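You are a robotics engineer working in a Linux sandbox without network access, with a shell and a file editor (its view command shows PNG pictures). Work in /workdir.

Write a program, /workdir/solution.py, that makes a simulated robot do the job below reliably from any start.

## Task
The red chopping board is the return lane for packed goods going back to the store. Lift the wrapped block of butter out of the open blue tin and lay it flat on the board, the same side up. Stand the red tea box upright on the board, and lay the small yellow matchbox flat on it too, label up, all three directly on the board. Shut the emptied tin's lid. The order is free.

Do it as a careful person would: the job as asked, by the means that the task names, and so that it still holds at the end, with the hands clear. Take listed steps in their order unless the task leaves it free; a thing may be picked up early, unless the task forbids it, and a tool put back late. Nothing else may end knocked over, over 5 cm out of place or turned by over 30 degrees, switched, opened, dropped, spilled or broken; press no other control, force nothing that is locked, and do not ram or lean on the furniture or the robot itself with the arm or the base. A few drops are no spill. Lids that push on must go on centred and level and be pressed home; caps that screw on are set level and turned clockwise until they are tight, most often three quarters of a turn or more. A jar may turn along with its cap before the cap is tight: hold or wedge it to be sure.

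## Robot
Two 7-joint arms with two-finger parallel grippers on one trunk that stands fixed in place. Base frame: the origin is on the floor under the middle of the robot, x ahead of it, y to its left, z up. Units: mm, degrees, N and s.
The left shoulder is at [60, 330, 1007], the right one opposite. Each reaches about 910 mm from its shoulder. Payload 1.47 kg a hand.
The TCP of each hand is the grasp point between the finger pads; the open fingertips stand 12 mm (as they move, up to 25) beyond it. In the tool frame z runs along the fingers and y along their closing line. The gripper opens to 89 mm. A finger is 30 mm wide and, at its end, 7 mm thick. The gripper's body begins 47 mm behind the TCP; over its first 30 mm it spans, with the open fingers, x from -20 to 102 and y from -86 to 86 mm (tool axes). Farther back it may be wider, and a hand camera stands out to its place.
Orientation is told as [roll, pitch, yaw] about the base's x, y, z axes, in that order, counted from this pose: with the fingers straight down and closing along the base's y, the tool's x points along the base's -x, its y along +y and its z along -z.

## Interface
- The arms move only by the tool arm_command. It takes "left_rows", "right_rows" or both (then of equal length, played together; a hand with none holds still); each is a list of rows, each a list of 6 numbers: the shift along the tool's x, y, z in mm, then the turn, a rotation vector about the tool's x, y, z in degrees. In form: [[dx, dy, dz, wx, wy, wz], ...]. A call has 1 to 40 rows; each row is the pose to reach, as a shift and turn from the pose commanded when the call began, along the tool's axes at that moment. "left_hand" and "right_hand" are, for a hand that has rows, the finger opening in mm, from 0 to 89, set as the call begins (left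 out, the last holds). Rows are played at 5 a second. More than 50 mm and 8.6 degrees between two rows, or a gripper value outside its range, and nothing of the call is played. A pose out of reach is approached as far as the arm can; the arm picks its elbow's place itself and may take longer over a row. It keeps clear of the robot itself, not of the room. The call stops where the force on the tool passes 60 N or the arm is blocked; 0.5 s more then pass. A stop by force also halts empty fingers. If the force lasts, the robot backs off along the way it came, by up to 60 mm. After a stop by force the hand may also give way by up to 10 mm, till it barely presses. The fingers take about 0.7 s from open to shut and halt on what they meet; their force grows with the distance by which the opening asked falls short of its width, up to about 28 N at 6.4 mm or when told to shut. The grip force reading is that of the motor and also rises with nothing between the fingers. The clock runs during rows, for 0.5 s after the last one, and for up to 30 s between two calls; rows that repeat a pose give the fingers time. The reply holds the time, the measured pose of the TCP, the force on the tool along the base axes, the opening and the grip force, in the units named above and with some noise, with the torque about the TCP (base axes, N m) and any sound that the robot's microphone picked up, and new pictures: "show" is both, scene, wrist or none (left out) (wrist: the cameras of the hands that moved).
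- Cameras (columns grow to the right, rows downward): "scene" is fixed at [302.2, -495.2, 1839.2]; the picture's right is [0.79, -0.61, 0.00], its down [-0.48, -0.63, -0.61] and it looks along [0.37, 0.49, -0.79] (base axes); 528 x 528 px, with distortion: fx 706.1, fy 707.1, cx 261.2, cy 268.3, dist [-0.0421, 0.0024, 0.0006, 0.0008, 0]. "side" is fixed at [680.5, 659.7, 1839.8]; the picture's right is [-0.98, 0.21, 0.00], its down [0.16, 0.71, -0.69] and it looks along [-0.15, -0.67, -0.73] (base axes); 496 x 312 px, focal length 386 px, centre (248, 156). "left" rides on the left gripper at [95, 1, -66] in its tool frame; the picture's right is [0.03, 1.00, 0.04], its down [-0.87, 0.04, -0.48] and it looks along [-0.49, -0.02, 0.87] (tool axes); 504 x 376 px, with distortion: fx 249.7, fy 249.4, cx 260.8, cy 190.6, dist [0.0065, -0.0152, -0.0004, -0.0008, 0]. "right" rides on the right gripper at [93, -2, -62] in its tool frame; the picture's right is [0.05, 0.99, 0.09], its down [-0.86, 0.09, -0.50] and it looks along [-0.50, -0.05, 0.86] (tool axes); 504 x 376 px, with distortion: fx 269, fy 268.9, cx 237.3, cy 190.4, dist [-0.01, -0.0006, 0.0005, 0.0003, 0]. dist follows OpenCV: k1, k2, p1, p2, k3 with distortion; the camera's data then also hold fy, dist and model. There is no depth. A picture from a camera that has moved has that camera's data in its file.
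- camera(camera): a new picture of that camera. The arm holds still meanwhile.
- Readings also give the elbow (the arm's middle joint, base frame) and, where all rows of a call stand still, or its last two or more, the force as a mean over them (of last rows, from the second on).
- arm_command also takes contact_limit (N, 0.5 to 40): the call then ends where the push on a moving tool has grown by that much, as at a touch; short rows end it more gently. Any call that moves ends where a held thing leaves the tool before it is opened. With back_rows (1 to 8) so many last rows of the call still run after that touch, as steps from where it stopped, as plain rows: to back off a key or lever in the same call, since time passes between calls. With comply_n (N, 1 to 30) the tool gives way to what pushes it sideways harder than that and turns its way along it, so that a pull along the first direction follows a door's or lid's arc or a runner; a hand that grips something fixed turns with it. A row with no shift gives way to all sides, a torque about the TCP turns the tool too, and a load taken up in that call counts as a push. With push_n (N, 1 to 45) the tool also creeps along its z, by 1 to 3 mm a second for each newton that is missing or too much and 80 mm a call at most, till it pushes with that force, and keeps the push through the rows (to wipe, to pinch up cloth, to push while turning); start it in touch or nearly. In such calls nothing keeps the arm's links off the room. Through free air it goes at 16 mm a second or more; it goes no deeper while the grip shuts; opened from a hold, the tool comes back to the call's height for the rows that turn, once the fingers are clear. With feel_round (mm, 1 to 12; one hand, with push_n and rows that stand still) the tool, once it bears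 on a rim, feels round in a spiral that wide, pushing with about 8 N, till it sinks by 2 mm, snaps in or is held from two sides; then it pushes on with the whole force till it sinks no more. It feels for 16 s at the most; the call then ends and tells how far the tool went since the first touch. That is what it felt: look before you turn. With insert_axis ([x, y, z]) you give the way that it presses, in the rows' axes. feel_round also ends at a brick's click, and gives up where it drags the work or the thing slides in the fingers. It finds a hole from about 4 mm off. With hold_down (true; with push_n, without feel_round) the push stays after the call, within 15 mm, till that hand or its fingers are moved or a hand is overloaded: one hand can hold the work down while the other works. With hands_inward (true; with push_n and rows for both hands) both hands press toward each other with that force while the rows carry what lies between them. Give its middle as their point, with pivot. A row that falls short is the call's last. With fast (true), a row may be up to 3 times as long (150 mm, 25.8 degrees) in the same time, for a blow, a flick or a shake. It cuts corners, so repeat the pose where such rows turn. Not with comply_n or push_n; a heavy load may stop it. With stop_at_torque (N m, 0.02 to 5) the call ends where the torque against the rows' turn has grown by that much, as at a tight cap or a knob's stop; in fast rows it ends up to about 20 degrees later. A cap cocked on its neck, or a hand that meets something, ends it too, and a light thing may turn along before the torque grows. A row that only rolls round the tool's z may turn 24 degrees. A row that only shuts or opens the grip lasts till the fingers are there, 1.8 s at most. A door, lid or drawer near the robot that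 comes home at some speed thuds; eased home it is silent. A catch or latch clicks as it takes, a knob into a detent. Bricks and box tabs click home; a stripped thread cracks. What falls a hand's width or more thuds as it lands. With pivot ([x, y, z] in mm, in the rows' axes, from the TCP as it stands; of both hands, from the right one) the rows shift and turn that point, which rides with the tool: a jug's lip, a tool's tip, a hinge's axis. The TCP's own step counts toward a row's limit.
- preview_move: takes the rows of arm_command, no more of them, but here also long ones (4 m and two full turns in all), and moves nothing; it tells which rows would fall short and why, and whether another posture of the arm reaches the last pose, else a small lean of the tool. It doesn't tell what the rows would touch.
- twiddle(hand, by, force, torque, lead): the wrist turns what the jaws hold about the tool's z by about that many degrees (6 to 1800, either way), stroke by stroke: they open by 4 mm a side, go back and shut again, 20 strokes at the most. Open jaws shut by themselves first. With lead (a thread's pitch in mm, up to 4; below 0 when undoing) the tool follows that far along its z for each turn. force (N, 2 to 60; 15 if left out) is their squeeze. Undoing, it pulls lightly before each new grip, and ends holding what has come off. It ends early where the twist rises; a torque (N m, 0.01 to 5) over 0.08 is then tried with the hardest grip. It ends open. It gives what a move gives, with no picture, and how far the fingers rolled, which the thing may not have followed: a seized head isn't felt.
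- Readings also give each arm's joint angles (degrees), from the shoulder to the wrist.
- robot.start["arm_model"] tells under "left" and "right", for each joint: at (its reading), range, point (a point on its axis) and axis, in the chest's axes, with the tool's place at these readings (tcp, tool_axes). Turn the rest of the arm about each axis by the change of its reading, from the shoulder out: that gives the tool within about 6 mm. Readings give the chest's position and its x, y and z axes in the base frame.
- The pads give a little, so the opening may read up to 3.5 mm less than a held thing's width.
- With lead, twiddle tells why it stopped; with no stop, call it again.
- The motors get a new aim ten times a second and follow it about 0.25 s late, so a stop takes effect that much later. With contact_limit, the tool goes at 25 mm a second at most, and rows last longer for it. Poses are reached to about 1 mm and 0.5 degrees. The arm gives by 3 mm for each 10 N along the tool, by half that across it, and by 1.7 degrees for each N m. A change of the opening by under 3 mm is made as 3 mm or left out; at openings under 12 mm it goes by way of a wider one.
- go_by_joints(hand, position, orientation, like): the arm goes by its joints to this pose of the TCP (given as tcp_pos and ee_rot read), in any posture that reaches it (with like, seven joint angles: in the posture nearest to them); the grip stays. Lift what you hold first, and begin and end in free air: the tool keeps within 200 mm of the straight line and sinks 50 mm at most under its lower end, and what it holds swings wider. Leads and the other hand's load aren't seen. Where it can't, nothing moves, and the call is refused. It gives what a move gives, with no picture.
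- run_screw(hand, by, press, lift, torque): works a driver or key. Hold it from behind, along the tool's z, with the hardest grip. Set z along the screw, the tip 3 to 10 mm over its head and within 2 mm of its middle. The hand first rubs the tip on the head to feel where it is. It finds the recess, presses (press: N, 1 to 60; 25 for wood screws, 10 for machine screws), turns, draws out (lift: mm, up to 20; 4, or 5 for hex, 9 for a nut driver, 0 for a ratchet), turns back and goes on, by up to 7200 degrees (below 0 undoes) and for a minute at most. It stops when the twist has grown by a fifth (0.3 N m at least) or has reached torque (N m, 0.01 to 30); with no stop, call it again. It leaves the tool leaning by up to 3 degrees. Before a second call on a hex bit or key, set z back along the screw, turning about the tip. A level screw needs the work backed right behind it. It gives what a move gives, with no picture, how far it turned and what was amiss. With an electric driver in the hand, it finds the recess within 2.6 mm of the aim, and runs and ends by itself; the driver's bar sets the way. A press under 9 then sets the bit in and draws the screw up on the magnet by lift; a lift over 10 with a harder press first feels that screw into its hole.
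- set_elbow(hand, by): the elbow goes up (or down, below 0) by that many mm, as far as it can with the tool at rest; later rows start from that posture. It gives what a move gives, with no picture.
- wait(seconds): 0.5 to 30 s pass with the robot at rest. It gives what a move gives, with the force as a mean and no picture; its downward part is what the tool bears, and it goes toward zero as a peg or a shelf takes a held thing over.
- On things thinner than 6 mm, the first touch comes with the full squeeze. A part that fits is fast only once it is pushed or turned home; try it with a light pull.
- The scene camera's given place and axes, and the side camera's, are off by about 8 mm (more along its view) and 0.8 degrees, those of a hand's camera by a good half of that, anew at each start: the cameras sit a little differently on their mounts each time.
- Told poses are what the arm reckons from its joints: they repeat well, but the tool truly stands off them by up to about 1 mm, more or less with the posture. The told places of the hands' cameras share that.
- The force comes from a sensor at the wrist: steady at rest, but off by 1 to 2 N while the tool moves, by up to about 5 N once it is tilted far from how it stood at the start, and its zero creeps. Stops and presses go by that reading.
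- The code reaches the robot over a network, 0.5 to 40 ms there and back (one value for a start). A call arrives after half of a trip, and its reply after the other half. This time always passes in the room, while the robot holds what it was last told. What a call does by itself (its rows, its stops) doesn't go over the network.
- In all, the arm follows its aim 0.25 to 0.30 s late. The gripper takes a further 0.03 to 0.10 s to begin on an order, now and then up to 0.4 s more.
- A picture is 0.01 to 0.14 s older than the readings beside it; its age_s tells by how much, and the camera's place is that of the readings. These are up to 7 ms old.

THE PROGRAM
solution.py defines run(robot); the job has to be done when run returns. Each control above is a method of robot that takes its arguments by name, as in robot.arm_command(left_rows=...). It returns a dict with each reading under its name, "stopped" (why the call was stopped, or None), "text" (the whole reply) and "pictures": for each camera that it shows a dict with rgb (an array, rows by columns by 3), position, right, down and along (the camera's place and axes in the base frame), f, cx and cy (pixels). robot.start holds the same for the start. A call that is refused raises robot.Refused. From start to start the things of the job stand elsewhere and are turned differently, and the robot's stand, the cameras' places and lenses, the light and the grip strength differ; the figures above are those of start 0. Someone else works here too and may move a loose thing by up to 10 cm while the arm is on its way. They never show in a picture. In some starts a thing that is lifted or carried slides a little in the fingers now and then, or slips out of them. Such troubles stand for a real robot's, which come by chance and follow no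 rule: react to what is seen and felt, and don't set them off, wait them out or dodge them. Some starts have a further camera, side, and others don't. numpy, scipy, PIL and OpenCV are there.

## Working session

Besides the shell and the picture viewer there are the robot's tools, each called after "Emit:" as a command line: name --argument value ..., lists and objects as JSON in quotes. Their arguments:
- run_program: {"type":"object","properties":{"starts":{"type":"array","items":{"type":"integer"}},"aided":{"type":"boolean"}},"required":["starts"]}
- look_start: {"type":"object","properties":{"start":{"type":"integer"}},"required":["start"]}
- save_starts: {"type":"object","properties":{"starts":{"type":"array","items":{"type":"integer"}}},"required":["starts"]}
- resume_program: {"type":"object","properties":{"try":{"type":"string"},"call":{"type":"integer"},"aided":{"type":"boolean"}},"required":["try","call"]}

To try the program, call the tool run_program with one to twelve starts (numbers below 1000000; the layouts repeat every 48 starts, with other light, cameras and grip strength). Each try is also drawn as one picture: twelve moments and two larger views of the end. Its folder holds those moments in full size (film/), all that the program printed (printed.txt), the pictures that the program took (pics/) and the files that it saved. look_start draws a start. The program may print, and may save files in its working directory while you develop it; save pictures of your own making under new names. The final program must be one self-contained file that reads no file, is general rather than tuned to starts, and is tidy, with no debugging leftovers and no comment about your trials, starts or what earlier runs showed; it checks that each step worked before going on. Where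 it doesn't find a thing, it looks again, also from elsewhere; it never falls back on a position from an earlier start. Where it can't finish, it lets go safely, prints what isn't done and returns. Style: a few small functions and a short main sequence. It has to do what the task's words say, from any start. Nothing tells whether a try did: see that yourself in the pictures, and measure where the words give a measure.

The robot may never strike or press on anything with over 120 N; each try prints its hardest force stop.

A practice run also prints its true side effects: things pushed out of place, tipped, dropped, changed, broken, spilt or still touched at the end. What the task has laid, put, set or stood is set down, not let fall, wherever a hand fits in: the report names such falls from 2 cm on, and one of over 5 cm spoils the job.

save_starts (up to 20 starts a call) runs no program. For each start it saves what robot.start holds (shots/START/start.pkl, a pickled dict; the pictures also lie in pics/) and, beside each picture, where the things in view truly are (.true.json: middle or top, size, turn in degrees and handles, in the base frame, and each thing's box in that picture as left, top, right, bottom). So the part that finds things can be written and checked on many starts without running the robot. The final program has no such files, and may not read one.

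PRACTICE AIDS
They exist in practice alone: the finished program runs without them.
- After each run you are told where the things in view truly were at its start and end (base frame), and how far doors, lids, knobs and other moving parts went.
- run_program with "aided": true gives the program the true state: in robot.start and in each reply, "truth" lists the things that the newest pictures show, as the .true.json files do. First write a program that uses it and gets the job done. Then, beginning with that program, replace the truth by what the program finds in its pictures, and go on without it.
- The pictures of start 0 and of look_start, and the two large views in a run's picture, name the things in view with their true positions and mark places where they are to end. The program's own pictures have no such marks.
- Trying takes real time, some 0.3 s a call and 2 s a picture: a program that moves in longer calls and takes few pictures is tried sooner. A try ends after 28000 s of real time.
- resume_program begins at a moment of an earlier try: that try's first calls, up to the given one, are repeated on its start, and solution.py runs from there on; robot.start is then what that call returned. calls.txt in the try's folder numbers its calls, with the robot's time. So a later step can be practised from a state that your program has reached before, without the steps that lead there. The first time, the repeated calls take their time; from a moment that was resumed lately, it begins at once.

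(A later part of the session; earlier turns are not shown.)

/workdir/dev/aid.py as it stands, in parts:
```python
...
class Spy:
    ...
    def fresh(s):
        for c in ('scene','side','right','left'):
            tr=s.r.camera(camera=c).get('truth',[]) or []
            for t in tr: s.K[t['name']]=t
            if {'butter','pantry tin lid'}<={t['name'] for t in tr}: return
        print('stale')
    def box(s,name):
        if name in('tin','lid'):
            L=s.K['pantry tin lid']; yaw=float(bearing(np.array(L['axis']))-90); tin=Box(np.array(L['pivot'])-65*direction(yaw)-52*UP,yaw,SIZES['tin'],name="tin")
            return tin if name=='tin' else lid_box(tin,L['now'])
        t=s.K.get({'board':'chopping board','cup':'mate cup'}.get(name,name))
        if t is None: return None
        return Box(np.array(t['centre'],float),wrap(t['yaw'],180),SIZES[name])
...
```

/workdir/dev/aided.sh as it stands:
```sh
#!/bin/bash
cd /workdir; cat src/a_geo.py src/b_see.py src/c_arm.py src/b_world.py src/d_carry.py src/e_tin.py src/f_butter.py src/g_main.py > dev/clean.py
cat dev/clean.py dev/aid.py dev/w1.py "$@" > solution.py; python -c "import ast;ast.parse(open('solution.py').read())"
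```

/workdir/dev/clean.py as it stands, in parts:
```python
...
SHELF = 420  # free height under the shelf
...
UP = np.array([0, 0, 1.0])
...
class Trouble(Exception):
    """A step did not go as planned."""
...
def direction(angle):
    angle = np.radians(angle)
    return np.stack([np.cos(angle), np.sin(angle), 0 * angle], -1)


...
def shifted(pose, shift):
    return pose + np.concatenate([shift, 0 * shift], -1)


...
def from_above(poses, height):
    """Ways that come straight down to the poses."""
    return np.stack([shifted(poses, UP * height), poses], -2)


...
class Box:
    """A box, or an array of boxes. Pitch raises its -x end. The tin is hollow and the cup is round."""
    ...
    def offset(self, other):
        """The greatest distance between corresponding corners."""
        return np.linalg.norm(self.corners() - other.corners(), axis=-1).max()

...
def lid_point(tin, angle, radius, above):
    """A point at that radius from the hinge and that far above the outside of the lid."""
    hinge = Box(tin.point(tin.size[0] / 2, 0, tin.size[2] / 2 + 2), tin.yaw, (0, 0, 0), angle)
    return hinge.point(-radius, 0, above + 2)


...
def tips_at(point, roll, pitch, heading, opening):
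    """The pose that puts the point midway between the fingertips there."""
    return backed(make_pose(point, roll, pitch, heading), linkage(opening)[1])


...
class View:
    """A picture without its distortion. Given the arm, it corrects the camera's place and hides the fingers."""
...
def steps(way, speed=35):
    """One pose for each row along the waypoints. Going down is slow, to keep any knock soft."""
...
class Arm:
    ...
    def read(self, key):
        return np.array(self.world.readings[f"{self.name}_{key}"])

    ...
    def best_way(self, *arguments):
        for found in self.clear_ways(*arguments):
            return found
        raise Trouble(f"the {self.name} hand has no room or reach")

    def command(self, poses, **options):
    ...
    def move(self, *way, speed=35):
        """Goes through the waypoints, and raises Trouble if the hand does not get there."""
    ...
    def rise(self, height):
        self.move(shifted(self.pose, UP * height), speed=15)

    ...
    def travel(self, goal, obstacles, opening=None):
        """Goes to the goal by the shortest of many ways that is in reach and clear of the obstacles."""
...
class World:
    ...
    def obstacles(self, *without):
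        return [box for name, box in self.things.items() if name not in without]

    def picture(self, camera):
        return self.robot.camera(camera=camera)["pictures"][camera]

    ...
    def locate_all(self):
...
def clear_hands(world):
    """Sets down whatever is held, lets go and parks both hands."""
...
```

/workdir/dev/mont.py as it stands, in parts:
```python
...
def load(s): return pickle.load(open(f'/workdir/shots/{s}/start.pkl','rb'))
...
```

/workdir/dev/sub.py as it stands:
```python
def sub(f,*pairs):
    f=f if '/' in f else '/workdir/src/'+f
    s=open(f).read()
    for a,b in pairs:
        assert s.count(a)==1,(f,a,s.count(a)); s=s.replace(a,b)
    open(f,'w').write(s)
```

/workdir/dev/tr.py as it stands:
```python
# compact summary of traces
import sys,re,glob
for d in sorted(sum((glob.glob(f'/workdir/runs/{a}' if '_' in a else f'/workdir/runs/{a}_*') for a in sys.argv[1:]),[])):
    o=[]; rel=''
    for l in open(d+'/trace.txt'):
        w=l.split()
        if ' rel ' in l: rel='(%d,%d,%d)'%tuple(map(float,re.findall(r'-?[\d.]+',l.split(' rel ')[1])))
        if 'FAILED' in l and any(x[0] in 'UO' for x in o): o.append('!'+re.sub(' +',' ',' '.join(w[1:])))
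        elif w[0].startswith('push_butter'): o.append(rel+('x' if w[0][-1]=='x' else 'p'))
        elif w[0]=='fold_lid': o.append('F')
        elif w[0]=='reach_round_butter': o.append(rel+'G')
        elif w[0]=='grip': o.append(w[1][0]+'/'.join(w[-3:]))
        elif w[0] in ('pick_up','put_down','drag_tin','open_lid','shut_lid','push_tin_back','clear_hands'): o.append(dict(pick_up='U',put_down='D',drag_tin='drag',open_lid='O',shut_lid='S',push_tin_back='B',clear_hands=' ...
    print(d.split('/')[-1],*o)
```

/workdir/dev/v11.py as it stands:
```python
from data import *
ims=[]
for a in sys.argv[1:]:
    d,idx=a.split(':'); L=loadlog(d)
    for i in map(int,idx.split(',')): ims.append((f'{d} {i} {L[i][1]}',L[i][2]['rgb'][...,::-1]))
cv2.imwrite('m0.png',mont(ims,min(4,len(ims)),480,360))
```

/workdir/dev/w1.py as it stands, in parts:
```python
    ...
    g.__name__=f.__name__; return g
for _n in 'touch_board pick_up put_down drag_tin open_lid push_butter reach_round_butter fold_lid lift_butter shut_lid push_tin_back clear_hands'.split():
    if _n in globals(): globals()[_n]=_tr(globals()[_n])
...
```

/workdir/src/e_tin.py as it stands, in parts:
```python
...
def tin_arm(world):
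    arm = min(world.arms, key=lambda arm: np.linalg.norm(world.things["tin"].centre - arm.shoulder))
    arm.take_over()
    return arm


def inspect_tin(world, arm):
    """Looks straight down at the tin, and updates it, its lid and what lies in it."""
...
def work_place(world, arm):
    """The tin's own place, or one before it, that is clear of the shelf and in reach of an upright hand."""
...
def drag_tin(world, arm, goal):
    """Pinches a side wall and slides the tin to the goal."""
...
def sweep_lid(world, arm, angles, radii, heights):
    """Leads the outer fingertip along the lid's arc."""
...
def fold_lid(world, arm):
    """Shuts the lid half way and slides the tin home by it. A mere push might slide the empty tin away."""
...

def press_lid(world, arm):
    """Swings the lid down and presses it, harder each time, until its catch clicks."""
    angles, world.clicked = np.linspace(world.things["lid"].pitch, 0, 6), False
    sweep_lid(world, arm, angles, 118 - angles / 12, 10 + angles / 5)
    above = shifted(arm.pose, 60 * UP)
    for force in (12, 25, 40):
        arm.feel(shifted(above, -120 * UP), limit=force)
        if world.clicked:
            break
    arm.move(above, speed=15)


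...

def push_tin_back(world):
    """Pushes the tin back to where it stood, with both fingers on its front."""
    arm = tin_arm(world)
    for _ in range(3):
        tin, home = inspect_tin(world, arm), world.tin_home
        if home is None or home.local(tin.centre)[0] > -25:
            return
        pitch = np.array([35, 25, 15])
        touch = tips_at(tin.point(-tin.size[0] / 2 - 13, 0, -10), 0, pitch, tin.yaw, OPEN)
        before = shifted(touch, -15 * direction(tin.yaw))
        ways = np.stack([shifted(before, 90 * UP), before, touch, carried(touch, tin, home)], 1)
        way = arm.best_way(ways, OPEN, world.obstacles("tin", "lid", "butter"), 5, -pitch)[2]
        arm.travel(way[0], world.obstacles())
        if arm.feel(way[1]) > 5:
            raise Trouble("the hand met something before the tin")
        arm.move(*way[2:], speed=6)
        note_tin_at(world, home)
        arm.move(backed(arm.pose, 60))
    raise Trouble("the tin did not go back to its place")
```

View /workdir/runs/096_start149/film.png

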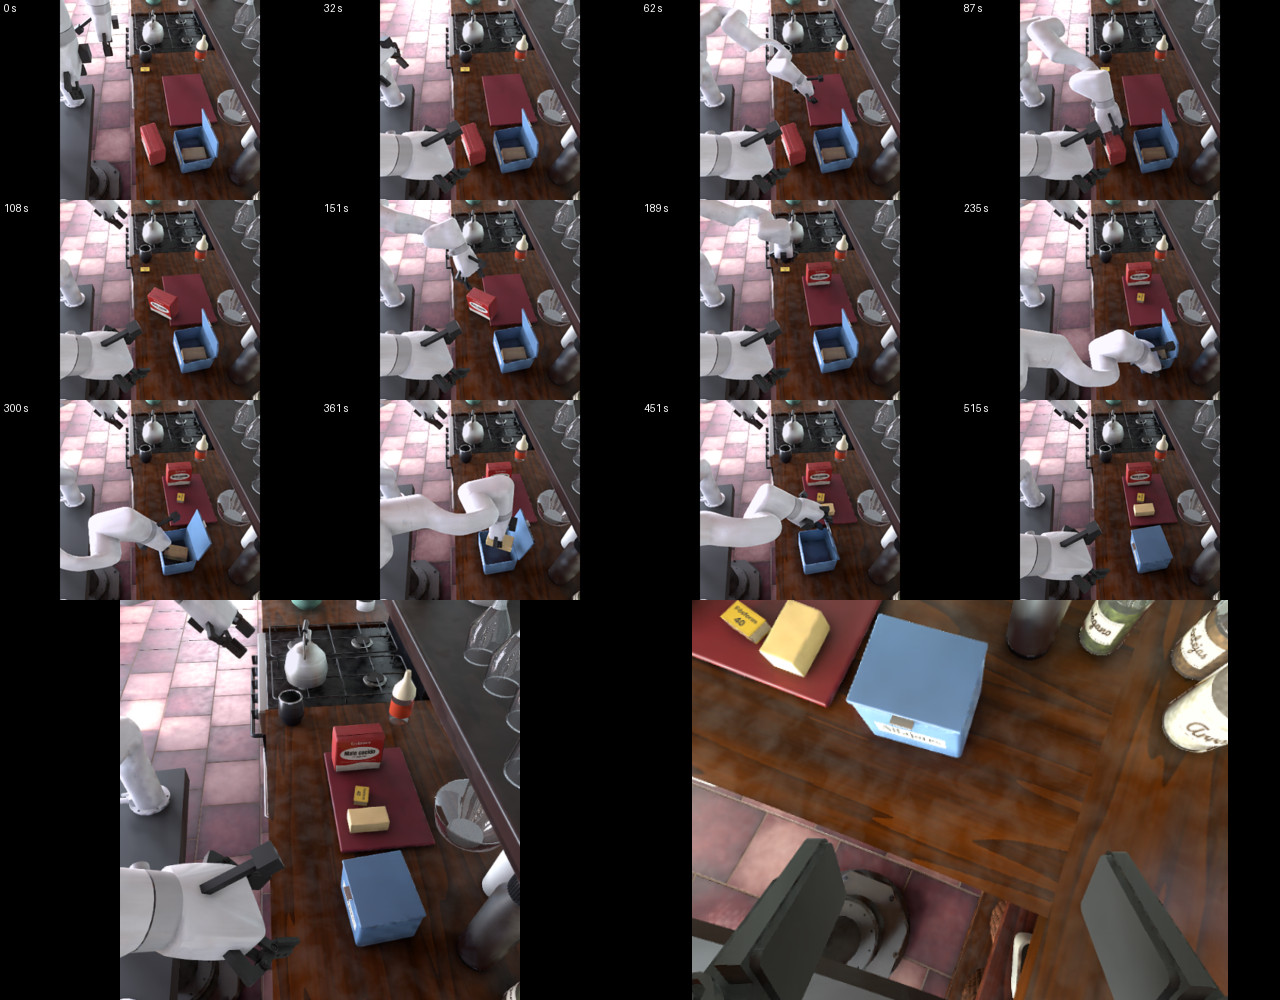

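Emit:
run_program --starts '[144,146,149,152,153,154,155,156,157,158,159,160]' --aided true

```text
start 144: the program ran to its end; ended at 535 s after 247 calls; force stops 0; side effects: none; picture: runs/097_start144/film.png
truly, at the start (base frame, mm): butter middle [696.0, -201.0, 924.0], turned 56.0 degrees; chopping board middle [757.0, 155.0, 908.0], turned 172.0 degrees; tea box middle [519.0, -134.0, 962.0], turned 106.0 degrees; matchbox middle [497.0, 220.0, 910.0], turned -96.0 degrees; pantry tin lid middle [763.0, -198.0, 1069.0], turned to 88.6 degrees (shut 0.0, open 105.0); matchbox tray middle [497.0, 220.0, 907.0], slid to 0.0 (shut 0.0, open 38.0)
truly, at the end (base frame, mm): 
truly, parts that move: pantry tin lid turns from 0 (shut) to 105 (open) degrees: 88.6 at the start, -0 to 101.4 on the way, -0 at the end; matchbox tray slides from 0 (shut) to 38 (open) mm: 0 at the start, 0 to 0 on the way, 0 at the end
bring_to_board: stopped in row 4 (left hand): the held thing left the tool; the commanded pose is now the measured one
Done.
t=535 calls 247

start 146: the program ran to its end; ended at 533 s after 233 calls; force stops 0; side effects: none; picture: runs/097_start146/film.png
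truly, at the start (base frame, mm): butter middle [641.0, 400.0, 918.0], turned 122.0 degrees; chopping board middle [448.0, 672.0, 902.0], turned -133.0 degrees; tea box middle [456.0, 413.0, 956.0], turned -55.0 degrees; matchbox middle [206.0, 827.0, 904.0], turned -36.0 degrees; pantry tin lid middle [706.0, 441.0, 1064.0], turned to 87.3 degrees (shut 0.0, open 105.0)
truly, at the end (base frame, mm): 
truly, parts that move: pantry tin lid turns from 0 (shut) to 105 (open) degrees: 87.3 at the start, -0 to 105 on the way, -0 at the end; matchbox tray slides from 0 (shut) to 38 (open) mm: 0 at the start, 0 to 0 on the way, 0 at the end
Done.
t=533 calls 233

start 149: the program ran to its end; ended at 514 s after 236 calls; force stops 0; side effects: none; picture: runs/097_start149/film.png
truly, at the start (base frame, mm): butter middle [664.0, -237.0, 914.0], turned 175.0 degrees; chopping board middle [730.0, 104.0, 898.0], turned 176.0 degrees; tea box middle [495.0, -176.0, 952.0], turned -80.0 degrees; matchbox middle [528.0, 365.0, 900.0], turned -7.0 degrees; pantry tin lid middle [712.0, -222.0, 1058.0], turned to 78.1 degrees (shut 0.0, open 105.0); matchbox tray middle [528.0, 365.0, 897.0], slid to 0.0 (shut 0.0, open 38.0)
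truly, at the end (base frame, mm): 
truly, parts that move: pantry tin lid turns from 0 (shut) to 105 (open) degrees: 78.1 at the start, -0 to 105 on the way, -0 at the end; matchbox tray slides from 0 (shut) to 38 (open) mm: 0 at the start, 0 to 0 on the way, 0 at the end
bring_to_board: stopped in row 12 (left hand): the held thing left the tool; the commanded pose is now the measured one
Done.
t=514 calls 236

start 152: the program ran to its end; ended at 568 s after 258 calls; force stops 0; side effects: none; picture: runs/097_start152/film.png
truly, at the start (base frame, mm): butter middle [686.0, -170.0, 922.0], turned 180.0 degrees; chopping board middle [769.0, 143.0, 906.0], turned 179.0 degrees; tea box middle [511.0, 36.0, 960.0], turned -139.0 degrees; matchbox middle [568.0, 223.0, 908.0], turned -102.0 degrees; pantry tin lid middle [752.0, -161.0, 1067.0], turned to 81.3 degrees (shut 0.0, open 105.0)
truly, at the end (base frame, mm): 
truly, parts that move: pantry tin lid turns from 0 (shut) to 105 (open) degrees: 81.3 at the start, -0 to 102.6 on the way, -0 at the end; matchbox tray slides from 0 (shut) to 38 (open) mm: 0 at the start, 0 to 0 on the way, 0 at the end
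bring_to_board: stopped in row 5 (left hand): the held thing left the tool; the commanded pose is now the measured one
Done.
t=568 calls 258

start 153: the program ran to its end; ended at 412 s after 196 calls; force stops 0; side effects: none; picture: runs/097_start153/film.png
truly, at the start (base frame, mm): butter middle [709.0, -240.0, 921.0], turned -30.0 degrees; chopping board middle [805.0, 90.0, 905.0], turned 179.0 degrees; tea box middle [510.0, -53.0, 959.0], turned -129.0 degrees; matchbox middle [522.0, 120.0, 907.0], turned -37.0 degrees; pantry tin lid middle [766.0, -248.0, 1066.0], turned to 77.0 degrees (shut 0.0, open 105.0); matchbox tray middle [522.0, 120.0, 905.0], slid to 0.0 (shut 0.0, open 38.0)
truly, at the end (base frame, mm): butter middle [765.0, -14.0, 929.0], turned 164.0 degrees; chopping board middle [805.0, 90.0, 905.0], turned 179.0 degrees; tea box middle [785.0, 211.0, 971.0], turned -1.0 degrees; matchbox middle [766.0, 77.0, 919.0], turned -15.0 degrees; pantry tin lid middle [702.0, -234.0, 1004.0], turned to -0.0 degrees (shut 0.0, open 105.0); mate cup middle [674.0, 434.0, 947.0], turned -154.0 degrees; pantry tin middle [702.0, -234.0, 949.0], turned -103.0 degrees
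truly, parts that move: pantry tin lid turns from 0 (shut) to 105 (open) degrees: 77 at the start, -0 to 102.2 on the way, -0 at the end; matchbox tray slides from 0 (shut) to 38 (open) mm: 0 at the start, 0 to 0 on the way, 0 at the end
Done.
t=412 calls 196

start 154: the program ran to its end; ended at 456 s after 211 calls; force stops 0; side effects: none; picture: runs/097_start154/film.png
truly, at the start (base frame, mm): butter middle [698.0, -264.0, 928.0], turned 166.0 degrees; chopping board middle [774.0, 4.0, 912.0], turned 170.0 degrees; tea box middle [544.0, 78.0, 966.0], turned -165.0 degrees; matchbox middle [553.0, 208.0, 914.0], turned 144.0 degrees; pantry tin lid middle [776.0, -289.0, 1072.0], turned to 100.2 degrees (shut 0.0, open 105.0); matchbox tray middle [553.0, 208.0, 911.0], slid to 0.0 (shut 0.0, open 38.0)
truly, at the end (base frame, mm): 
truly, parts that move: pantry tin lid turns from 0 (shut) to 105 (open) degrees: 100.2 at the start, -0 to 102.2 on the way, -0 at the end; matchbox tray slides from 0 (shut) to 38 (open) mm: 0 at the start, 0 to 0 on the way, 0 at the end; gas cooker oven knob turns from 0 (shut) to 210 (open) degrees: 0 at the start, 0 to 0 on the way, 0 at the end
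Done.
t=456 calls 211

start 155: the program ran to its end; ended at 626 s after 278 calls; force stops 0; side effects: none; picture: runs/097_start155/film.png
truly, at the start (base frame, mm): butter middle [717.0, -239.0, 918.0], turned -110.0 degrees; chopping board middle [818.0, 81.0, 902.0], turned 173.0 degrees; tea box middle [573.0, 65.0, 956.0], turned 86.0 degrees; matchbox middle [562.0, 355.0, 904.0], turned -165.0 degrees; pantry tin lid middle [797.0, -248.0, 1064.0], turned to 87.4 degrees (shut 0.0, open 105.0)
truly, at the end (base frame, mm): butter middle [772.0, -2.0, 926.0], turned -6.0 degrees; chopping board middle [819.0, 81.0, 902.0], turned 173.0 degrees; tea box middle [807.0, 211.0, 968.0], turned 174.0 degrees; matchbox middle [778.0, 78.0, 916.0], turned 174.0 degrees; pantry tin lid middle [726.0, -231.0, 1001.0], turned to -0.0 degrees (shut 0.0, open 105.0); mate cup middle [683.0, 408.0, 944.0], turned -136.0 degrees; pantry tin middle [726.0, -231.0, 946.0], turned -102.0 degrees
truly, parts that move: pantry tin lid turns from 0 (shut) to 105 (open) degrees: 87.4 at the start, -0 to 105 on the way, -0 at the end; matchbox tray slides from 0 (shut) to 38 (open) mm: 0 at the start, 0 to 0 on the way, 0 at the end; gas cooker oven knob turns from 0 (shut) to 210 (open) degrees: 0 at the start, 0 to 0 on the way, 0 at the end; gas cooker small ring knob turns from 0 (shut) to 160 (open) degrees: -0 at the start, -0 to -0 on the way, -0 at the end; gas cooker third ring knob turns from 0 (shut) to 160 (open) degrees: 0 at the start, 0 to 0 on the way, 0 at the end
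bring_to_board: stopped in row 9 (right hand): the held thing left the tool; the commanded pose is now the measured one
Done.
t=626 calls 278

start 156: the program ran to its end; ended at 587 s after 257 calls; force stops 0; side effects: none; picture: runs/097_start156/film.png
truly, at the start (base frame, mm): butter middle [710.0, -97.0, 928.0], turned 4.0 degrees; chopping board middle [741.0, 224.0, 912.0], turned 175.0 degrees; tea box middle [541.0, -25.0, 966.0], turned -67.0 degrees; matchbox middle [447.0, 294.0, 914.0], turned 89.0 degrees; pantry tin lid middle [767.0, -105.0, 1073.0], turned to 80.8 degrees (shut 0.0, open 105.0)
truly, at the end (base frame, mm): butter middle [695.0, 130.0, 936.0], turned -5.0 degrees; chopping board middle [742.0, 224.0, 912.0], turned 175.0 degrees; tea box middle [730.0, 353.0, 978.0], turned -5.0 degrees; matchbox middle [703.0, 220.0, 926.0], turned 175.0 degrees; pantry tin lid middle [709.0, -113.0, 1014.0], turned to 2.6 degrees (shut 0.0, open 105.0); mate cup middle [476.0, 575.0, 954.0], turned 161.0 degrees; coffee cup middle [785.0, 393.0, 1401.0], turned -145.0 degrees; matchbox tray middle [703.0, 220.0, 924.0], slid to 0.0 (shut 0.0, open 38.0)
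truly, parts that move: pantry tin lid turns from 0 (shut) to 105 (open) degrees: 80.8 at the start, 2.5 to 105 on the way, 2.6 at the end; matchbox tray slides from 0 (shut) to 38 (open) mm: 0 at the start, 0 to 0 on the way, 0 at the end; gas cooker oven knob turns from 0 (shut) to 210 (open) degrees: 0 at the start, 0 to 0 on the way, 0 at the end
Done.
t=586 calls 257

start 157: the program ran to its end; ended at 381 s after 183 calls; force stops 0; side effects: none; picture: runs/097_start157/film.png
truly, at the start (base frame, mm): butter middle [674.0, -276.0, 929.0], turned 151.0 degrees; chopping board middle [748.0, 35.0, 913.0], turned 168.0 degrees; tea box middle [513.0, -159.0, 967.0], turned -16.0 degrees; matchbox middle [531.0, 235.0, 915.0], turned -149.0 degrees; pantry tin lid middle [734.0, -252.0, 1074.0], turned to 81.3 degrees (shut 0.0, open 105.0); matchbox tray middle [531.0, 235.0, 912.0], slid to 0.0 (shut 0.0, open 38.0); mate cup middle [511.0, 354.0, 954.0], turned -149.0 degrees
truly, at the end (base frame, mm): 
truly, parts that move: pantry tin lid turns from 0 (shut) to 105 (open) degrees: 81.3 at the start, -0 to 102.4 on the way, -0 at the end; matchbox tray slides from 0 (shut) to 38 (open) mm: 0 at the start, 0 to 0 on the way, 0 at the end; gas cooker oven knob turns from 0 (shut) to 210 (open) degrees: 0 at the start, 0 to 0 on the way, 0 at the end
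Done.
t=381 calls 183

start 158: the program ran to its end; ended at 454 s after 210 calls; force stops 0; side effects: none; picture: runs/097_start158/film.png
truly, at the start (base frame, mm): butter middle [485.0, -540.0, 927.0], turned -107.0 degrees; chopping board middle [718.0, -356.0, 911.0], turned 130.0 degrees; tea box middle [551.0, -208.0, 965.0], turned -119.0 degrees; matchbox middle [610.0, -108.0, 913.0], turned 66.0 degrees; pantry tin lid middle [523.0, -593.0, 1073.0], turned to 93.0 degrees (shut 0.0, open 105.0); pantry tin middle [471.0, -546.0, 955.0], turned -132.0 degrees; highball middle [532.0, -693.0, 1438.0], turned -138.0 degrees
truly, at the end (base frame, mm): 
truly, parts that move: pantry tin lid turns from 0 (shut) to 105 (open) degrees: 93 at the start, -0 to 105 on the way, -0 at the end; matchbox tray slides from 0 (shut) to 38 (open) mm: 0 at the start, 0 to 0 on the way, 0 at the end; gas cooker oven knob turns from 0 (shut) to 210 (open) degrees: 0 at the start, 0 to 0 on the way, 0 at the end
Done.
t=454 calls 210

start 159: the program ran to its end; ended at 496 s after 221 calls; force stops 0; side effects: none; picture: runs/097_start159/film.png
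truly, at the start (base frame, mm): butter middle [667.0, -212.0, 919.0], turned 175.0 degrees; chopping board middle [735.0, 119.0, 903.0], turned 174.0 degrees; tea box middle [480.0, -19.0, 957.0], turned -180.0 degrees; matchbox middle [543.0, 235.0, 905.0], turned -54.0 degrees; pantry tin lid middle [732.0, -194.0, 1065.0], turned to 91.8 degrees (shut 0.0, open 105.0); matchbox tray middle [543.0, 235.0, 903.0], slid to 0.0 (shut 0.0, open 38.0)
truly, at the end (base frame, mm): 
truly, parts that move: pantry tin lid turns from 0 (shut) to 105 (open) degrees: 91.8 at the start, -0 to 105 on the way, -0 at the end; matchbox tray slides from 0 (shut) to 38 (open) mm: 0 at the start, 0 to 0 on the way, 0 at the end
Done.
t=496 calls 221

start 160: the program ran to its end; ended at 512 s after 254 calls; force stops 0; side effects: none; picture: runs/097_start160/film.png
truly, at the start (base frame, mm): butter middle [725.0, -187.0, 920.0], turned -29.0 degrees; chopping board middle [774.0, 144.0, 904.0], turned -178.0 degrees; tea box middle [528.0, -131.0, 958.0], turned -94.0 degrees; matchbox middle [482.0, 338.0, 906.0], turned -144.0 degrees; pantry tin lid middle [788.0, -173.0, 1065.0], turned to 81.9 degrees (shut 0.0, open 105.0); matchbox tray middle [482.0, 338.0, 904.0], slid to 0.0 (shut 0.0, open 38.0)
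truly, at the end (base frame, mm): butter middle [767.0, 35.0, 928.0], turned -13.0 degrees; chopping board middle [774.0, 144.0, 904.0], turned -178.0 degrees; tea box middle [755.0, 262.0, 970.0], turned 2.0 degrees; matchbox middle [743.0, 128.0, 918.0], turned 167.0 degrees; pantry tin lid middle [718.0, -173.0, 1003.0], turned to -0.0 degrees (shut 0.0, open 105.0); mate cup middle [490.0, 463.0, 946.0], turned 143.0 degrees; coffee cup middle [803.0, 303.0, 1393.0], turned -144.0 degrees; kettle lid middle [546.0, 694.0, 1048.0], turned -174.0 degrees
truly, parts that move: pantry tin lid turns from 0 (shut) to 105 (open) degrees: 81.9 at the start, -0 to 102.3 on the way, -0 at the end; matchbox tray slides from 0 (shut) to 38 (open) mm: 0 at the start, 0 to 0 on the way, 0 at the end; gas cooker oven knob turns from 0 (shut) to 210 (open) degrees: -0 at the start, -0 to -0 on the way, -0 at the end; gas cooker small ring knob turns from 0 (shut) to 160 (open) degrees: -0 at the start, -0 to -0 on the way, -0 at the end
bring_to_board: stopped in row 21 (left hand): the held thing left the tool; the commanded pose is now the measured one
bring_to_board: stopped in row 4 (left hand): the held thing left the tool; the commanded pose is now the measured one
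Done.
t=512 calls 254
```

```bash
cd /workdir; python dev/tr.py 097; tail -32 runs/097_start156/trace.txt; cat dev/mv.py; grep -c click runs/097*/trace.txt
```

```text
097_start144 t67/68.8/5.2 U D m35/38.0/19.1 U D drag O (0,-9,62)p (-10,0,57)p (2,-9,44)G b49/52.4/10.5 D b49/52.8/9.3 CLEAR157 b47/52.4/11.7 U D F S B CLEAR233 CLEAR247
097_start146 m35/38.0/18.5 U D t67/67.6/2.2 U D drag O (-13,1,-90)p (-1,0,80)p (8,0,71)p (14,11,66)p (-3,17,47)p (3,10,40)G b49/52.1/14.6 D b49/52.1/14.7 U D F S B CLEAR218 CLEAR233
097_start149 t67/69.1/5.7 U D m52/54.8/18.3 U D drag O (5,-13,-7)p (5,7,-21)p (3,-11,-28)G b49/51.6/9.8 D b49/51.6/9.6 U CLEAR158 b49/55.9/21.8 U D F S B CLEAR222 CLEAR236
097_start152 m35/37.9/17.8 U D t67/69.6/8.6 CLEAR61 !butter FAILED 0.48 t67/69.6/7.9 U D drag O (-8,-2,-4)p (-2,20,-15)p (-3,13,-14)p (-5,-7,-25)p (0,4,-37)G b47/49.2/8.4 D b47/49.2/7.7 U D F S B CLEAR243 CLEAR258
097_start153 t67/69.1/6.1 U D m35/38.1/17.9 U D drag O (-5,-3,-17)p (1,12,-32)G b47/49.6/10.0 D b47/49.6/8.5 U D F S B CLEAR182 CLEAR196
097_start154 t67/69.7/6.2 U D m35/38.0/18.6 U D drag O (-2,15,-6)p (-1,-7,-9)p (4,13,-28)G b47/50.0/8.3 D b47/50.0/8.4 U D F S B CLEAR195 CLEAR211
097_start155 t67/68.8/7.0 U D m35/38.0/18.5 U D drag O (-17,-5,82)p (-20,-9,83)p (-8,-12,73)p (4,-14,63)p (-11,-2,56)p (0,-10,43)G b49/52.4/14.9 CLEAR159 O (0,-4,41)G b49/52.4/14.7 D b49/52.4/14.8 U D F S B CLEAR264 CLEAR278
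097_start156 t67/69.1/5.5 U D m33/37.9/21.1 U D drag O (1,17,-4)p (1,5,4)p (1,-13,20)p (0,-7,24)p (0,-5,26)p (0,-4,27)G b49/52.1/9.4 D !butter FAILED 0.64 b49/52.1/9.7 U D F S B CLEAR243 CLEAR257
097_start157 t67/69.6/5.3 U D m35/38.0/18.1 U D drag O (-4,-15,-37)G b49/52.4/9.2 D b49/52.4/9.0 U D F S B CLEAR166 CLEAR183
097_start158 t67/69.6/4.4 U D m33/38.1/19.6 U D drag O (6,13,-64)p (-10,0,-56)p (2,10,-40)G b47/51.3/9.5 D b47/51.3/9.5 U D F S B CLEAR194 CLEAR210
097_start159 m35/38.1/18.5 U D t67/69.7/8.2 U D drag O (5,-21,-2)x (5,-21,-2)p (6,-7,-9)p (4,14,-23)p (0,-11,-27)G b49/51.5/9.7 D b49/52.1/8.0 U D F S B CLEAR204 CLEAR221
097_start160 t67/69.2/7.7 U CLEAR50 !butter FAILED 0.59 t67/69.2/6.8 U D m35/38.0/18.7 U D drag O (-4,-13,-28)G b49/52.8/13.4 D b49/52.8/12.6 CLEAR171 b49/52.8/13.3 U D F S B CLEAR239 CLEAR254
reach_round_butter right t=375 call 150
   grip butter 49 52.1 9.4
lift_butter t=388 call 159
   see butter #26 s1.04 moved 2 err [0.4 0.4 1.3] -0.2
put_down right butter t=406 call 167
   see butter #27 s1.24 moved 1 err [1.  0.  1.3] 0.2
   see butter FAILED 0.64
   see butter #29 s1.24 moved 0 err [1.2 0.  1.3] 0.2
   see butter #30 s1.24 moved 0 err [ 1.3 -0.2  1.3] 0.2
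   grip butter 49 52.1 9.7
pick_up butter t=451 call 192
   see butter #31 s1.21 moved 1 err [-0.2 -0.2  1.3] 0.1
put_down left butter t=465 call 199
   see tin #32 s1.06 moved 0 err [0.6 1.4 1.3] -0.7 lid 105/105
fold_lid right t=502 call 215
   see tin #33 s0.84 moved 19 err [-0.5 -0.   1.3] -0.2 lid 0/3
shut_lid t=542 call 234
   see tin #34 s0.98 moved 1 err [-0.4 -0.1  1.3] 0.1 lid 0/3
   see tin #35 s0.97 moved 2 err [-0.5  0.3  1.3] -0.1 lid 0/3
push_tin_back t=555 call 242
clear_hands t=559 call 243
   see tin #40 s1.03 moved 6 err [1.3 4.9 1.3] -0.5 lid 0/3
   see board #41 s1.02 moved 3 err [2.5 7.4 1.3] 0.4
   see tea box #42 s1.16 moved 4 err [-3.3  0.   1.3] 0.1
   see matchbox #43 s1.23 moved 2 err [-1.   1.8  1.3] 0.0
   see tin #43 s1.04 moved 0 err [1.5 5.2 1.3] -0.5 lid 0/3
   see board #43 s1.02 moved 0 err [2.5 7.7 1.3] 0.3 BAD
   see tea box #43 s1.17 moved 2 err [-3.6 -1.8  1.3] 0.1
   see matchbox #43 s1.23 moved 0 err [-1.1  2.1  1.3] -0.0
   cup [475.6 574.8 954.8] 0.00
   see butter #43 s1.23 moved 3 err [-2.4  0.8  1.3] 0.3
clear_hands t=586 call 257
import pickle,numpy as np,sys
np.set_printoptions(precision=1,suppress=True,linewidth=220)
d,h,a,b=sys.argv[1:5]
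for k,r in pickle.load(open(f'/workdir/runs/{d}/moves.pkl','rb')):
    if int(a)<=k<=int(b): print(k,'%.1f'%r['time_s'],*[np.array(r[f'{h}_{x}']) for x in('tcp_pos','ee_rot','ft_force','grip_width','gripper_force')],(r.get('stopped') or '')[28:70],r.get('heard') or '')
runs/097_start144/trace.txt:1
runs/097_start146/trace.txt:1
runs/097_start149/trace.txt:1
runs/097_start152/trace.txt:1
runs/097_start153/trace.txt:1
runs/097_start154/trace.txt:1
runs/097_start155/trace.txt:1
runs/097_start156/trace.txt:0
runs/097_start157/trace.txt:1
runs/097_start158/trace.txt:1
runs/097_start159/trace.txt:1
runs/097_start160/trace.txt:1
```

```bash
cd /workdir; python dev/mv.py 097_start156 right 214 234; for s in 097_start155 097_start157 088_start108; do echo $s; n=$(python - <<E
import pickle
print([k for k,r in pickle.load(open('runs/$s/moves.pkl','rb')) if 'click' in str(r.get('heard'))][0])
E
); python dev/mv.py $s right $((n-5)) $((n+2)); done; python - <<'E'
import pickle,glob,numpy as np
for f in sorted(glob.glob('runs/0[6-9]*/moves.pkl')):
    M=pickle.load(open(f,'rb'))
    for i,(k,r) in enumerate(M):
        if 'click' in str(r.get('heard')):
            h='right' if r['right_tcp_pos'][2]<r['left_tcp_pos'][2] else 'left'
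            print(f.split('/')[1].replace('_start',':'),'%.0f'%max(x[h+'_ft_force'][2] for _,x in M[max(i-6,0):i]),end=' | ')
E
python dev/v11.py 097_start156:33,34 097_start155:-10 097_start157:-10; mv m0.png dev/m0.png
```

```text
214 500.2 [ 699.1 -149.1 1110.4] [-34.9   0.1  98.9] [-0.4  0.7  0.7] 7.9 21.7  
215 502.2 [ 699.2 -149.6 1110.3] [-34.9   0.1  98.8] [0.8 0.5 0. ] 59.5 0.0  
216 503.6 [ 659.4 -157.2 1156.3] [-34.9   0.1  98.8] [ 1.1  1.  -0.2] 59.5 0.1  
217 506.4 [ 688.  -152.5 1115.7] [-35.   -0.3  98.8] [ 1.   0.4 -0.2] 59.5 0.0  
218 511.0 [ 617.6 -162.5 1020.3] [-35.    0.1  98.4] [1.2 0.4 0.1] 59.5 0.1  
219 512.5 [ 618.1 -162.4 1018.1] [-35.8  -0.1  98.4] [-0.4  0.1  3.2] 60.0 1.0 ): the force on the tool changed by as muc 
220 513.9 [ 617.7 -163.2 1014.4] [-35.4   0.1  98.4] [ 0.8  0.4 -0.6] 70.3 0.1 ): the force on the tool changed by as muc 
221 515.2 [ 617.9 -162.5 1017.8] [-35.7  -0.1  98.3] [1.9 0.5 2.7] 60.7 1.8 ): the force on the tool changed by as muc 
222 516.7 [ 618.7 -162.2 1017.3] [-36.5  -0.3  98.2] [0.3 0.3 2.3] 60.5 1.0 ): the force on the tool changed by as muc 
223 518.7 [ 624.6 -161.  1016.1] [-39.7  -0.4  98. ] [-1.1  0.3  5. ] 60.7 1.7 ): the force on the tool changed by as muc 
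224 520.7 [ 627.7 -160.5 1015.3] [-41.4  -0.7  98.1] [-1.2 -0.1  4.9] 61.7 2.6 ): the force on the tool changed by as muc 
225 522.8 [ 629.5 -160.3 1014.8] [-42.2  -0.9  98. ] [-0.8  0.2  6.5] 62.4 3.3 ): the force on the tool changed by as muc 
226 524.9 [ 631.2 -160.1 1014.9] [-42.1  -0.8  98.4] [-0.7  0.2  6.1] 61.2 2.6 ): the force on the tool changed by as muc 
227 527.0 [ 630.1 -160.5 1014.7] [-43.   -0.7  98.4] [-2.1 -0.1  7. ] 58.3 2.3 ): the force on the tool changed by as muc 
228 529.5 [ 629.7 -160.3 1012.2] [-43.3  -0.8  98.2] [1.2 0.6 4.9] 61.2 2.7 d): the force on the tool changed by as mu 
229 532.0 [ 630.3 -160.4 1012. ] [-43.4  -0.9  98.3] [0.  0.6 6.6] 61.2 2.6 d): the force on the tool changed by as mu 
230 533.6 [ 617.2 -162.4 1075.4] [-33.5  -0.2  98.3] [1.  0.6 0. ] 59.5 0.0  
231 539.0 [ 646.3 -123.4 1097.2] [   0.4   34.  -171.2] [0.8 0.2 0.2] 59.5 0.0  
232 539.8 [ 646.2 -123.4 1097.4] [  -0.2   34.3 -171. ] [1.1 0.7 0.3] 59.5 0.0  
233 541.6 [ 645.9 -123.4 1097. ] [  -0.5   33.8 -171.2] [0.9 0.4 0. ] 88.8 0.1  
097_start155
249 567.5 [ 671.7 -257.4 1144.1] [-35.   -0.4  77.7] [ 0.  -0.4  0.6] 60.1 0.0  
250 570.1 [ 700.7 -263.6 1103.5] [-34.9   0.1  77.7] [-0.4 -0.4  0.3] 60.1 0.0  
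251 574.6 [ 630.4 -248.  1010.2] [-35.4   0.1  78.2] [-0.5 -0.1 -0.1] 60.1 0.5  
252 576.1 [ 631.1 -248.  1007.7] [-36.4   0.1  78.2] [-0.9  0.   3.5] 60.8 1.3 ): the force on the tool changed by as muc 
253 577.6 [ 631.5 -247.8 1007.2] [-37.5  -0.3  78.2] [-0.5 -0.8  3.9] 60.8 1.6 ): the force on the tool changed by as muc 
254 579.9 [ 633.6 -247.1 1000.6] [-39.9  -0.5  78.1] [-1.8 -1.   3.9] 60.8 1.9 ): the force on the tool changed by as muc click
255 582.0 [ 635.1 -246.6 1000. ] [-41.   -0.6  77.9] [-1.6 -0.8  4.3] 60.8 1.7 ): the force on the tool changed by as muc 
256 584.1 [ 636.5 -246.4  999.5] [-41.5  -0.6  78. ] [-1.3 -0.6  4.5] 60.8 1.7 ): the force on the tool changed by as muc 
097_start157
152 319.1 [ 656.9 -227.3 1110.6] [ 35.3  -0.1 -83.3] [ 0.  -0.8  1.8] 8.0 23.6  
153 321.0 [ 656.9 -227.2 1110.4] [ 34.9   0.  -83.2] [ 0.1 -0.5  0. ] 60.0 0.1  
154 322.3 [ 617.2 -232.7 1155.6] [ 35.3   0.3 -82.8] [ 0.5 -0.2  0. ] 60.0 0.1  
155 324.9 [ 645.9 -229.4 1115. ] [ 35.1  -0.2 -82.8] [ 0.4 -0.4  0.4] 60.0 0.0  
156 329.4 [ 573.8 -237.9 1021.5] [ 34.7   0.  -82.8] [ 0.7 -0.3  0.2] 60.0 0.1  
157 331.1 [ 575.5 -237.2 1013.6] [ 36.    0.  -82.8] [-0.4 -0.7  2.9] 60.4 1.0 ): the force on the tool changed by as muc click
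158 332.6 [ 575.2 -237.5 1013. ] [ 36.8   0.  -82.8] [-0.5 -0.9  3. ] 60.4 1.1 ): the force on the tool changed by as muc 
159 334.9 [ 574.7 -237.6 1079.3] [ 34.6  -0.1 -82.9] [ 0.4 -0.4 -0.1] 60.0 0.1  
088_start108
219 526.7 [ 700.1 -149.8 1110.2] [-35.   -0.1  99.3] [-1.6  0.6  2. ] 8.0 27.9  
220 528.7 [ 700.  -150.  1109.3] [-34.9   0.   99.2] [-0.3  0.2 -0.2] 60.2 0.1  
221 530.1 [ 659.8 -155.7 1153.9] [-35.1   0.   99.3] [-0.3  0.   0. ] 60.2 0.1  
222 532.8 [ 689.  -152.1 1114.2] [-35.1   0.   99.3] [-0.1  0.  -0.1] 60.2 0.1  
223 537.4 [ 618.3 -162.7 1019.5] [-35.1   0.   98.8] [-0.5 -0.1  0.7] 60.5 0.4  
224 539.1 [ 618.7 -162.8 1013.8] [-36.   -0.3  98.7] [0.7 0.3 2.5] 60.8 1.3 ): the force on the tool changed by as muc click
225 540.5 [ 618.2 -162.9 1013.4] [-36.7   0.   98.8] [-1.3 -0.3  2.6] 60.5 1.4 ): the force on the tool changed by as muc 
226 542.1 [ 619.1 -162.6 1078.6] [-35.    0.   98.8] [-0.2  0.   0. ] 60.2 0.0  
060:35 4 | 060:48 0 | 060:51 3 | 060:52 4 | 060:55 2 | 060:57 2 | 061:48 0 | 062:51 4 | 063:64 0 | 063:65 4 | 063:68 -0 | 063:69 4 | 063:70 4 | 063:71 3 | 063:72 2 | 063:73 2 | 063:75 2 | 063:77 -1 | 063:81 -1 | 063:82 2 | 074:50 3 | 074:53 3 | 074:56 3 | 074:59 5 | 074:64 4 | 074:67 4 | 074:73 -1 | 074:74 3 | 074:76 4 | 074:78 4 | 074:79 0 | 087:100 0 | 087:101 2 | 087:103 4 | 087:104 4 | 087:66 1 | 087:80 2 | 087:83 3 | 087:96 1 | 087:97 1 | 087:98 4 | 087:99 1 | 088:105 6 | 088:106 -0 | 088:107 4 | 088:108 2 | 088:109 4 | 088:110 1 | 088:111 4 | 088:112 4 | 088:113 4 | 088:114 2 | 088:115 3 | 088:116 5 | 089:117 4 | 089:118 3 | 089:119 4 | 089:120 3 | 089:121 7 | 089:122 1 | 089:123 3 | 089:124 4 | 089:125 5 | 089:126 5 | 089:127 4 | 089:128 5 | 090:117 3 | 090:129 0 | 090:130 3 | 090:131 1 | 090:145 4 | 090:146 4 | 090:147 4 | 090:148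 5 | 090:150 4 | 090:151 4 | 096:149 4 | 097:144 0 | 097:146 3 | 097:149 4 | 097:152 5 | 097:153 3 | 097:154 3 | 097:155 4 | 097:157 2 | 097:158 3 | 097:159 3 | 097:160 4 | 
```

View /workdir/dev/m0.png

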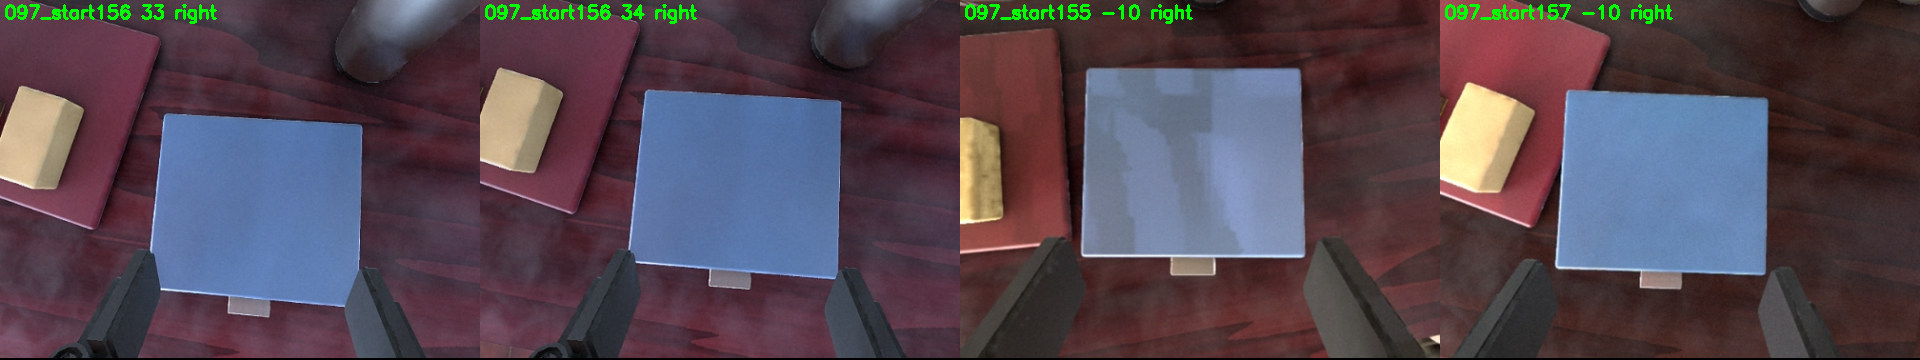

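```bash
cd /workdir/dev; python - <<'E'
s=open('/workdir/src/e_tin.py').read()
a=s.index('def press_lid'); b=s.index('def push_tin_back')
s=s[:a]+'''def lower_lid(world, arm):
    if world.things["lid"].pitch > 65:
        fold_lid(world, arm)
    angles = np.linspace(world.things["lid"].pitch, 2, 6)
    sweep_lid(world, arm, angles, 118 - angles / 12, 10 + angles / 5)
    arm.rise(60)


def press_lid(world, arm):
    """Presses the front of the lid with shut fingers, harder each time, until its catch clicks."""
    tin, pitch = world.things["tin"], np.arange(10, 50, 5)
    ways = from_above(tips_at(lid_point(tin, world.things["lid"].pitch, 108, 20), 0, pitch, tin.yaw, 0), 30)
    way = arm.best_way(ways, 0, world.obstacles("tin", "lid"), 20, pitch)[2]
    arm.travel(way[0], world.obstacles(), 0)
    goal = shifted(way[1], (tin.top - 30 - way[1, 2]) * UP)
    for force in (8, 16, 28, 40):
        if not world.clicked:
            arm.command(steps([arm.pose, way[1], goal], 5), contact_limit=force)
    arm.move(way[0], speed=15)


def shut_lid(world):
    arm = tin_arm(world)
    for _ in range(6):
        tin, angle = inspect_tin(world, arm), world.things["lid"].pitch
        world.clicked &= angle < 20
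        if world.clicked:
            world.lid_limit = 0
            return
        if angle < 20:
            press_lid(world, arm)
        elif angle > 65 and tin.offset(place := work_place(world, arm)) > 25:
            drag_tin(world, arm, place)
        else:
            lower_lid(world, arm)
    raise Trouble("the lid's catch has not clicked")


'''+s[b:]
open('/workdir/src/e_tin.py','w').write(s)
E
sed -i 's/fold_lid lift_butter/fold_lid lower_lid press_lid lift_butter/' w1.py
cat > x19.py <<'E'
def _run(robot):
    robot.start=dict(robot.start,pictures={c:None for c in('scene','right','left')})
    w=World(robot); robot.fresh(); w.butter_lifted=True
    w.counter=robot.box('tin').centre[2]-50; w.things['counter'].centre[2]=w.counter-500
    for n in('board','tin','lid','tea box','matchbox','butter'): w.things[n]=robot.box(n)
    w.tin_home=replace(w.things['tin'],centre=np.array([*HOME,w.counter+50]))
    w.views=[View(w.picture(c)) for c in('scene','right')]
    with suppress(Trouble): w.locate_all()
    print(w.things.keys())
    shut_lid(w); push_tin_back(w); clear_hands(w)
HOME=(709,-113)
E
grep -n "see tin" ../runs/097_start156/trace.txt | head -5; ./aided.sh dev/x19.py
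```

```text
1:   see tin #8 s0.78 moved 0 err [ 9.4  5.5 -6. ] -0.8 lid 80/81 BAD
5:   see tin #11 s1.12 moved 10 err [ 2.8 -1.2 -6. ] -0.9 lid 82/81
11:   see tin #11 s1.12 moved 11 err [-2.7  3.9  1.3] -0.3 lid 82/81
30:   see tin #18 s1.08 moved 4 err [-0.9  1.   1.3] -0.5 lid 82/81
33:   see tin #19 s1.15 moved 4 err [0.1 0.9 1.3] -0.6 lid 82/81
```

Emit:
resume_program --try "097_start156" --call 199 --aided true

```text
start 156: the program crashed; ended at 474 s after 6 calls; force stops 0; side effects: biscuit tin was pushed out of place; picture: runs/098_start156/film.png
truly, at the start (base frame, mm): butter middle [710.0, -97.0, 928.0], turned 4.0 degrees; chopping board middle [741.0, 224.0, 912.0], turned 175.0 degrees; tea box middle [541.0, -25.0, 966.0], turned -67.0 degrees; matchbox middle [447.0, 294.0, 914.0], turned 89.0 degrees; pantry tin lid middle [767.0, -105.0, 1073.0], turned to 80.8 degrees (shut 0.0, open 105.0)
truly, at the end (base frame, mm): butter middle [695.0, 130.0, 936.0], turned -5.0 degrees; chopping board middle [742.0, 224.0, 912.0], turned 175.0 degrees; tea box middle [730.0, 353.0, 978.0], turned -5.0 degrees; matchbox middle [703.0, 220.0, 926.0], turned 175.0 degrees; pantry tin lid middle [717.0, -113.0, 1071.0], turned to 105.0 degrees (shut 0.0, open 105.0); pantry tin middle [634.0, -125.0, 956.0], turned -82.0 degrees; thermos flask middle [881.0, -209.0, 1044.0], turned 171.0 degrees; lid middle [881.0, -209.0, 1188.0], turned 171.0 degrees; mate cup middle [476.0, 575.0, 954.0], turned 161.0 degrees; coffee cup middle [785.0, 393.0, 1401.0], turned -145.0 degrees; matchbox tray middle [703.0, 220.0, 924.0], slid to 0.0 (shut 0.0, open 38.0); straw tin middle [983.0, -83.0, 1006.0], turned -172.0 degrees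; highball middle [830.0, -139.0, 1439.0], turned -93.0 degrees
truly, parts that move: pantry tin lid turns from 0 (shut) to 105 (open) degrees: 80.8 at the start, 80.8 to 105 on the way, 105 at the end; matchbox tray slides from 0 (shut) to 38 (open) mm: 0 at the start, 0 to 0 on the way, 0 at the end; gas cooker oven knob turns from 0 (shut) to 210 (open) degrees: 0 at the start, 0 to 0 on the way, 0 at the end
dict_keys(['counter', 'board', 'tin', 'lid', 'tea box', 'matchbox', 'butter'])
t=474 calls 5
Traceback (most recent call last):
  File "solution.py", line 1384, in run
    try: _run(spy)
         ~~~~^^^^^
  File "solution.py", line 1395, in _run
    shut_lid(w); push_tin_back(w); clear_hands(w)
    ~~~~~~~~^^^
  File "solution.py", line 1370, in g
    r=f(*a,**k)
  File "solution.py", line 979, in shut_lid
    elif angle > 65 and tin.offset(place := work_place(world, arm)) > 25:
                                            ~~~~~~~~~~^^^^^^^^^^^^
  File "solution.py", line 861, in work_place
    75 - world.things["shelf"].distance(home.centre + 600 * UP))
         ~~~~~~~~~~~~^^^^^^^^^
KeyError: 'shelf'
```

```bash
cd /workdir/dev; python - <<'E'
from sub import sub
sub('/workdir/dev/x19.py',("""    w.views=[View(w.picture(c)) for c in('scene','right')]
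    with suppress(Trouble): w.locate_all()
    print(w.things.keys())
""","""    yaw=w.things['board'].yaw
    w.things['shelf']=Box(np.r_[HOME,w.counter] + 300 * direction(yaw) + (SHELF + 300) * UP, yaw, (600, 2000, 600))
"""))
E
./aided.sh dev/x19.py
```

```text
(no output)
```

Emit:
resume_program --try "097_start156" --call 199 --aided true

```text
start 156: the program ran to its end; ended at 561 s after 46 calls; force stops 1, the hardest at 60 N; side effects: none; picture: runs/099_start156/film.png
truly, at the start (base frame, mm): butter middle [710.0, -97.0, 928.0], turned 4.0 degrees; chopping board middle [741.0, 224.0, 912.0], turned 175.0 degrees; tea box middle [541.0, -25.0, 966.0], turned -67.0 degrees; matchbox middle [447.0, 294.0, 914.0], turned 89.0 degrees; pantry tin lid middle [767.0, -105.0, 1073.0], turned to 80.8 degrees (shut 0.0, open 105.0)
truly, at the end (base frame, mm): butter middle [695.0, 130.0, 936.0], turned -5.0 degrees; chopping board middle [742.0, 224.0, 912.0], turned 175.0 degrees; tea box middle [730.0, 353.0, 978.0], turned -5.0 degrees; matchbox middle [703.0, 220.0, 926.0], turned 175.0 degrees; pantry tin lid middle [707.0, -114.0, 1011.0], turned to -0.0 degrees (shut 0.0, open 105.0); mate cup middle [476.0, 575.0, 954.0], turned 161.0 degrees; coffee cup middle [785.0, 393.0, 1401.0], turned -145.0 degrees; matchbox tray middle [703.0, 220.0, 924.0], slid to 0.0 (shut 0.0, open 38.0)
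truly, parts that move: pantry tin lid turns from 0 (shut) to 105 (open) degrees: 80.8 at the start, -0 to 105 on the way, -0 at the end; matchbox tray slides from 0 (shut) to 38 (open) mm: 0 at the start, 0 to 0 on the way, 0 at the end
t=561 calls 45
```

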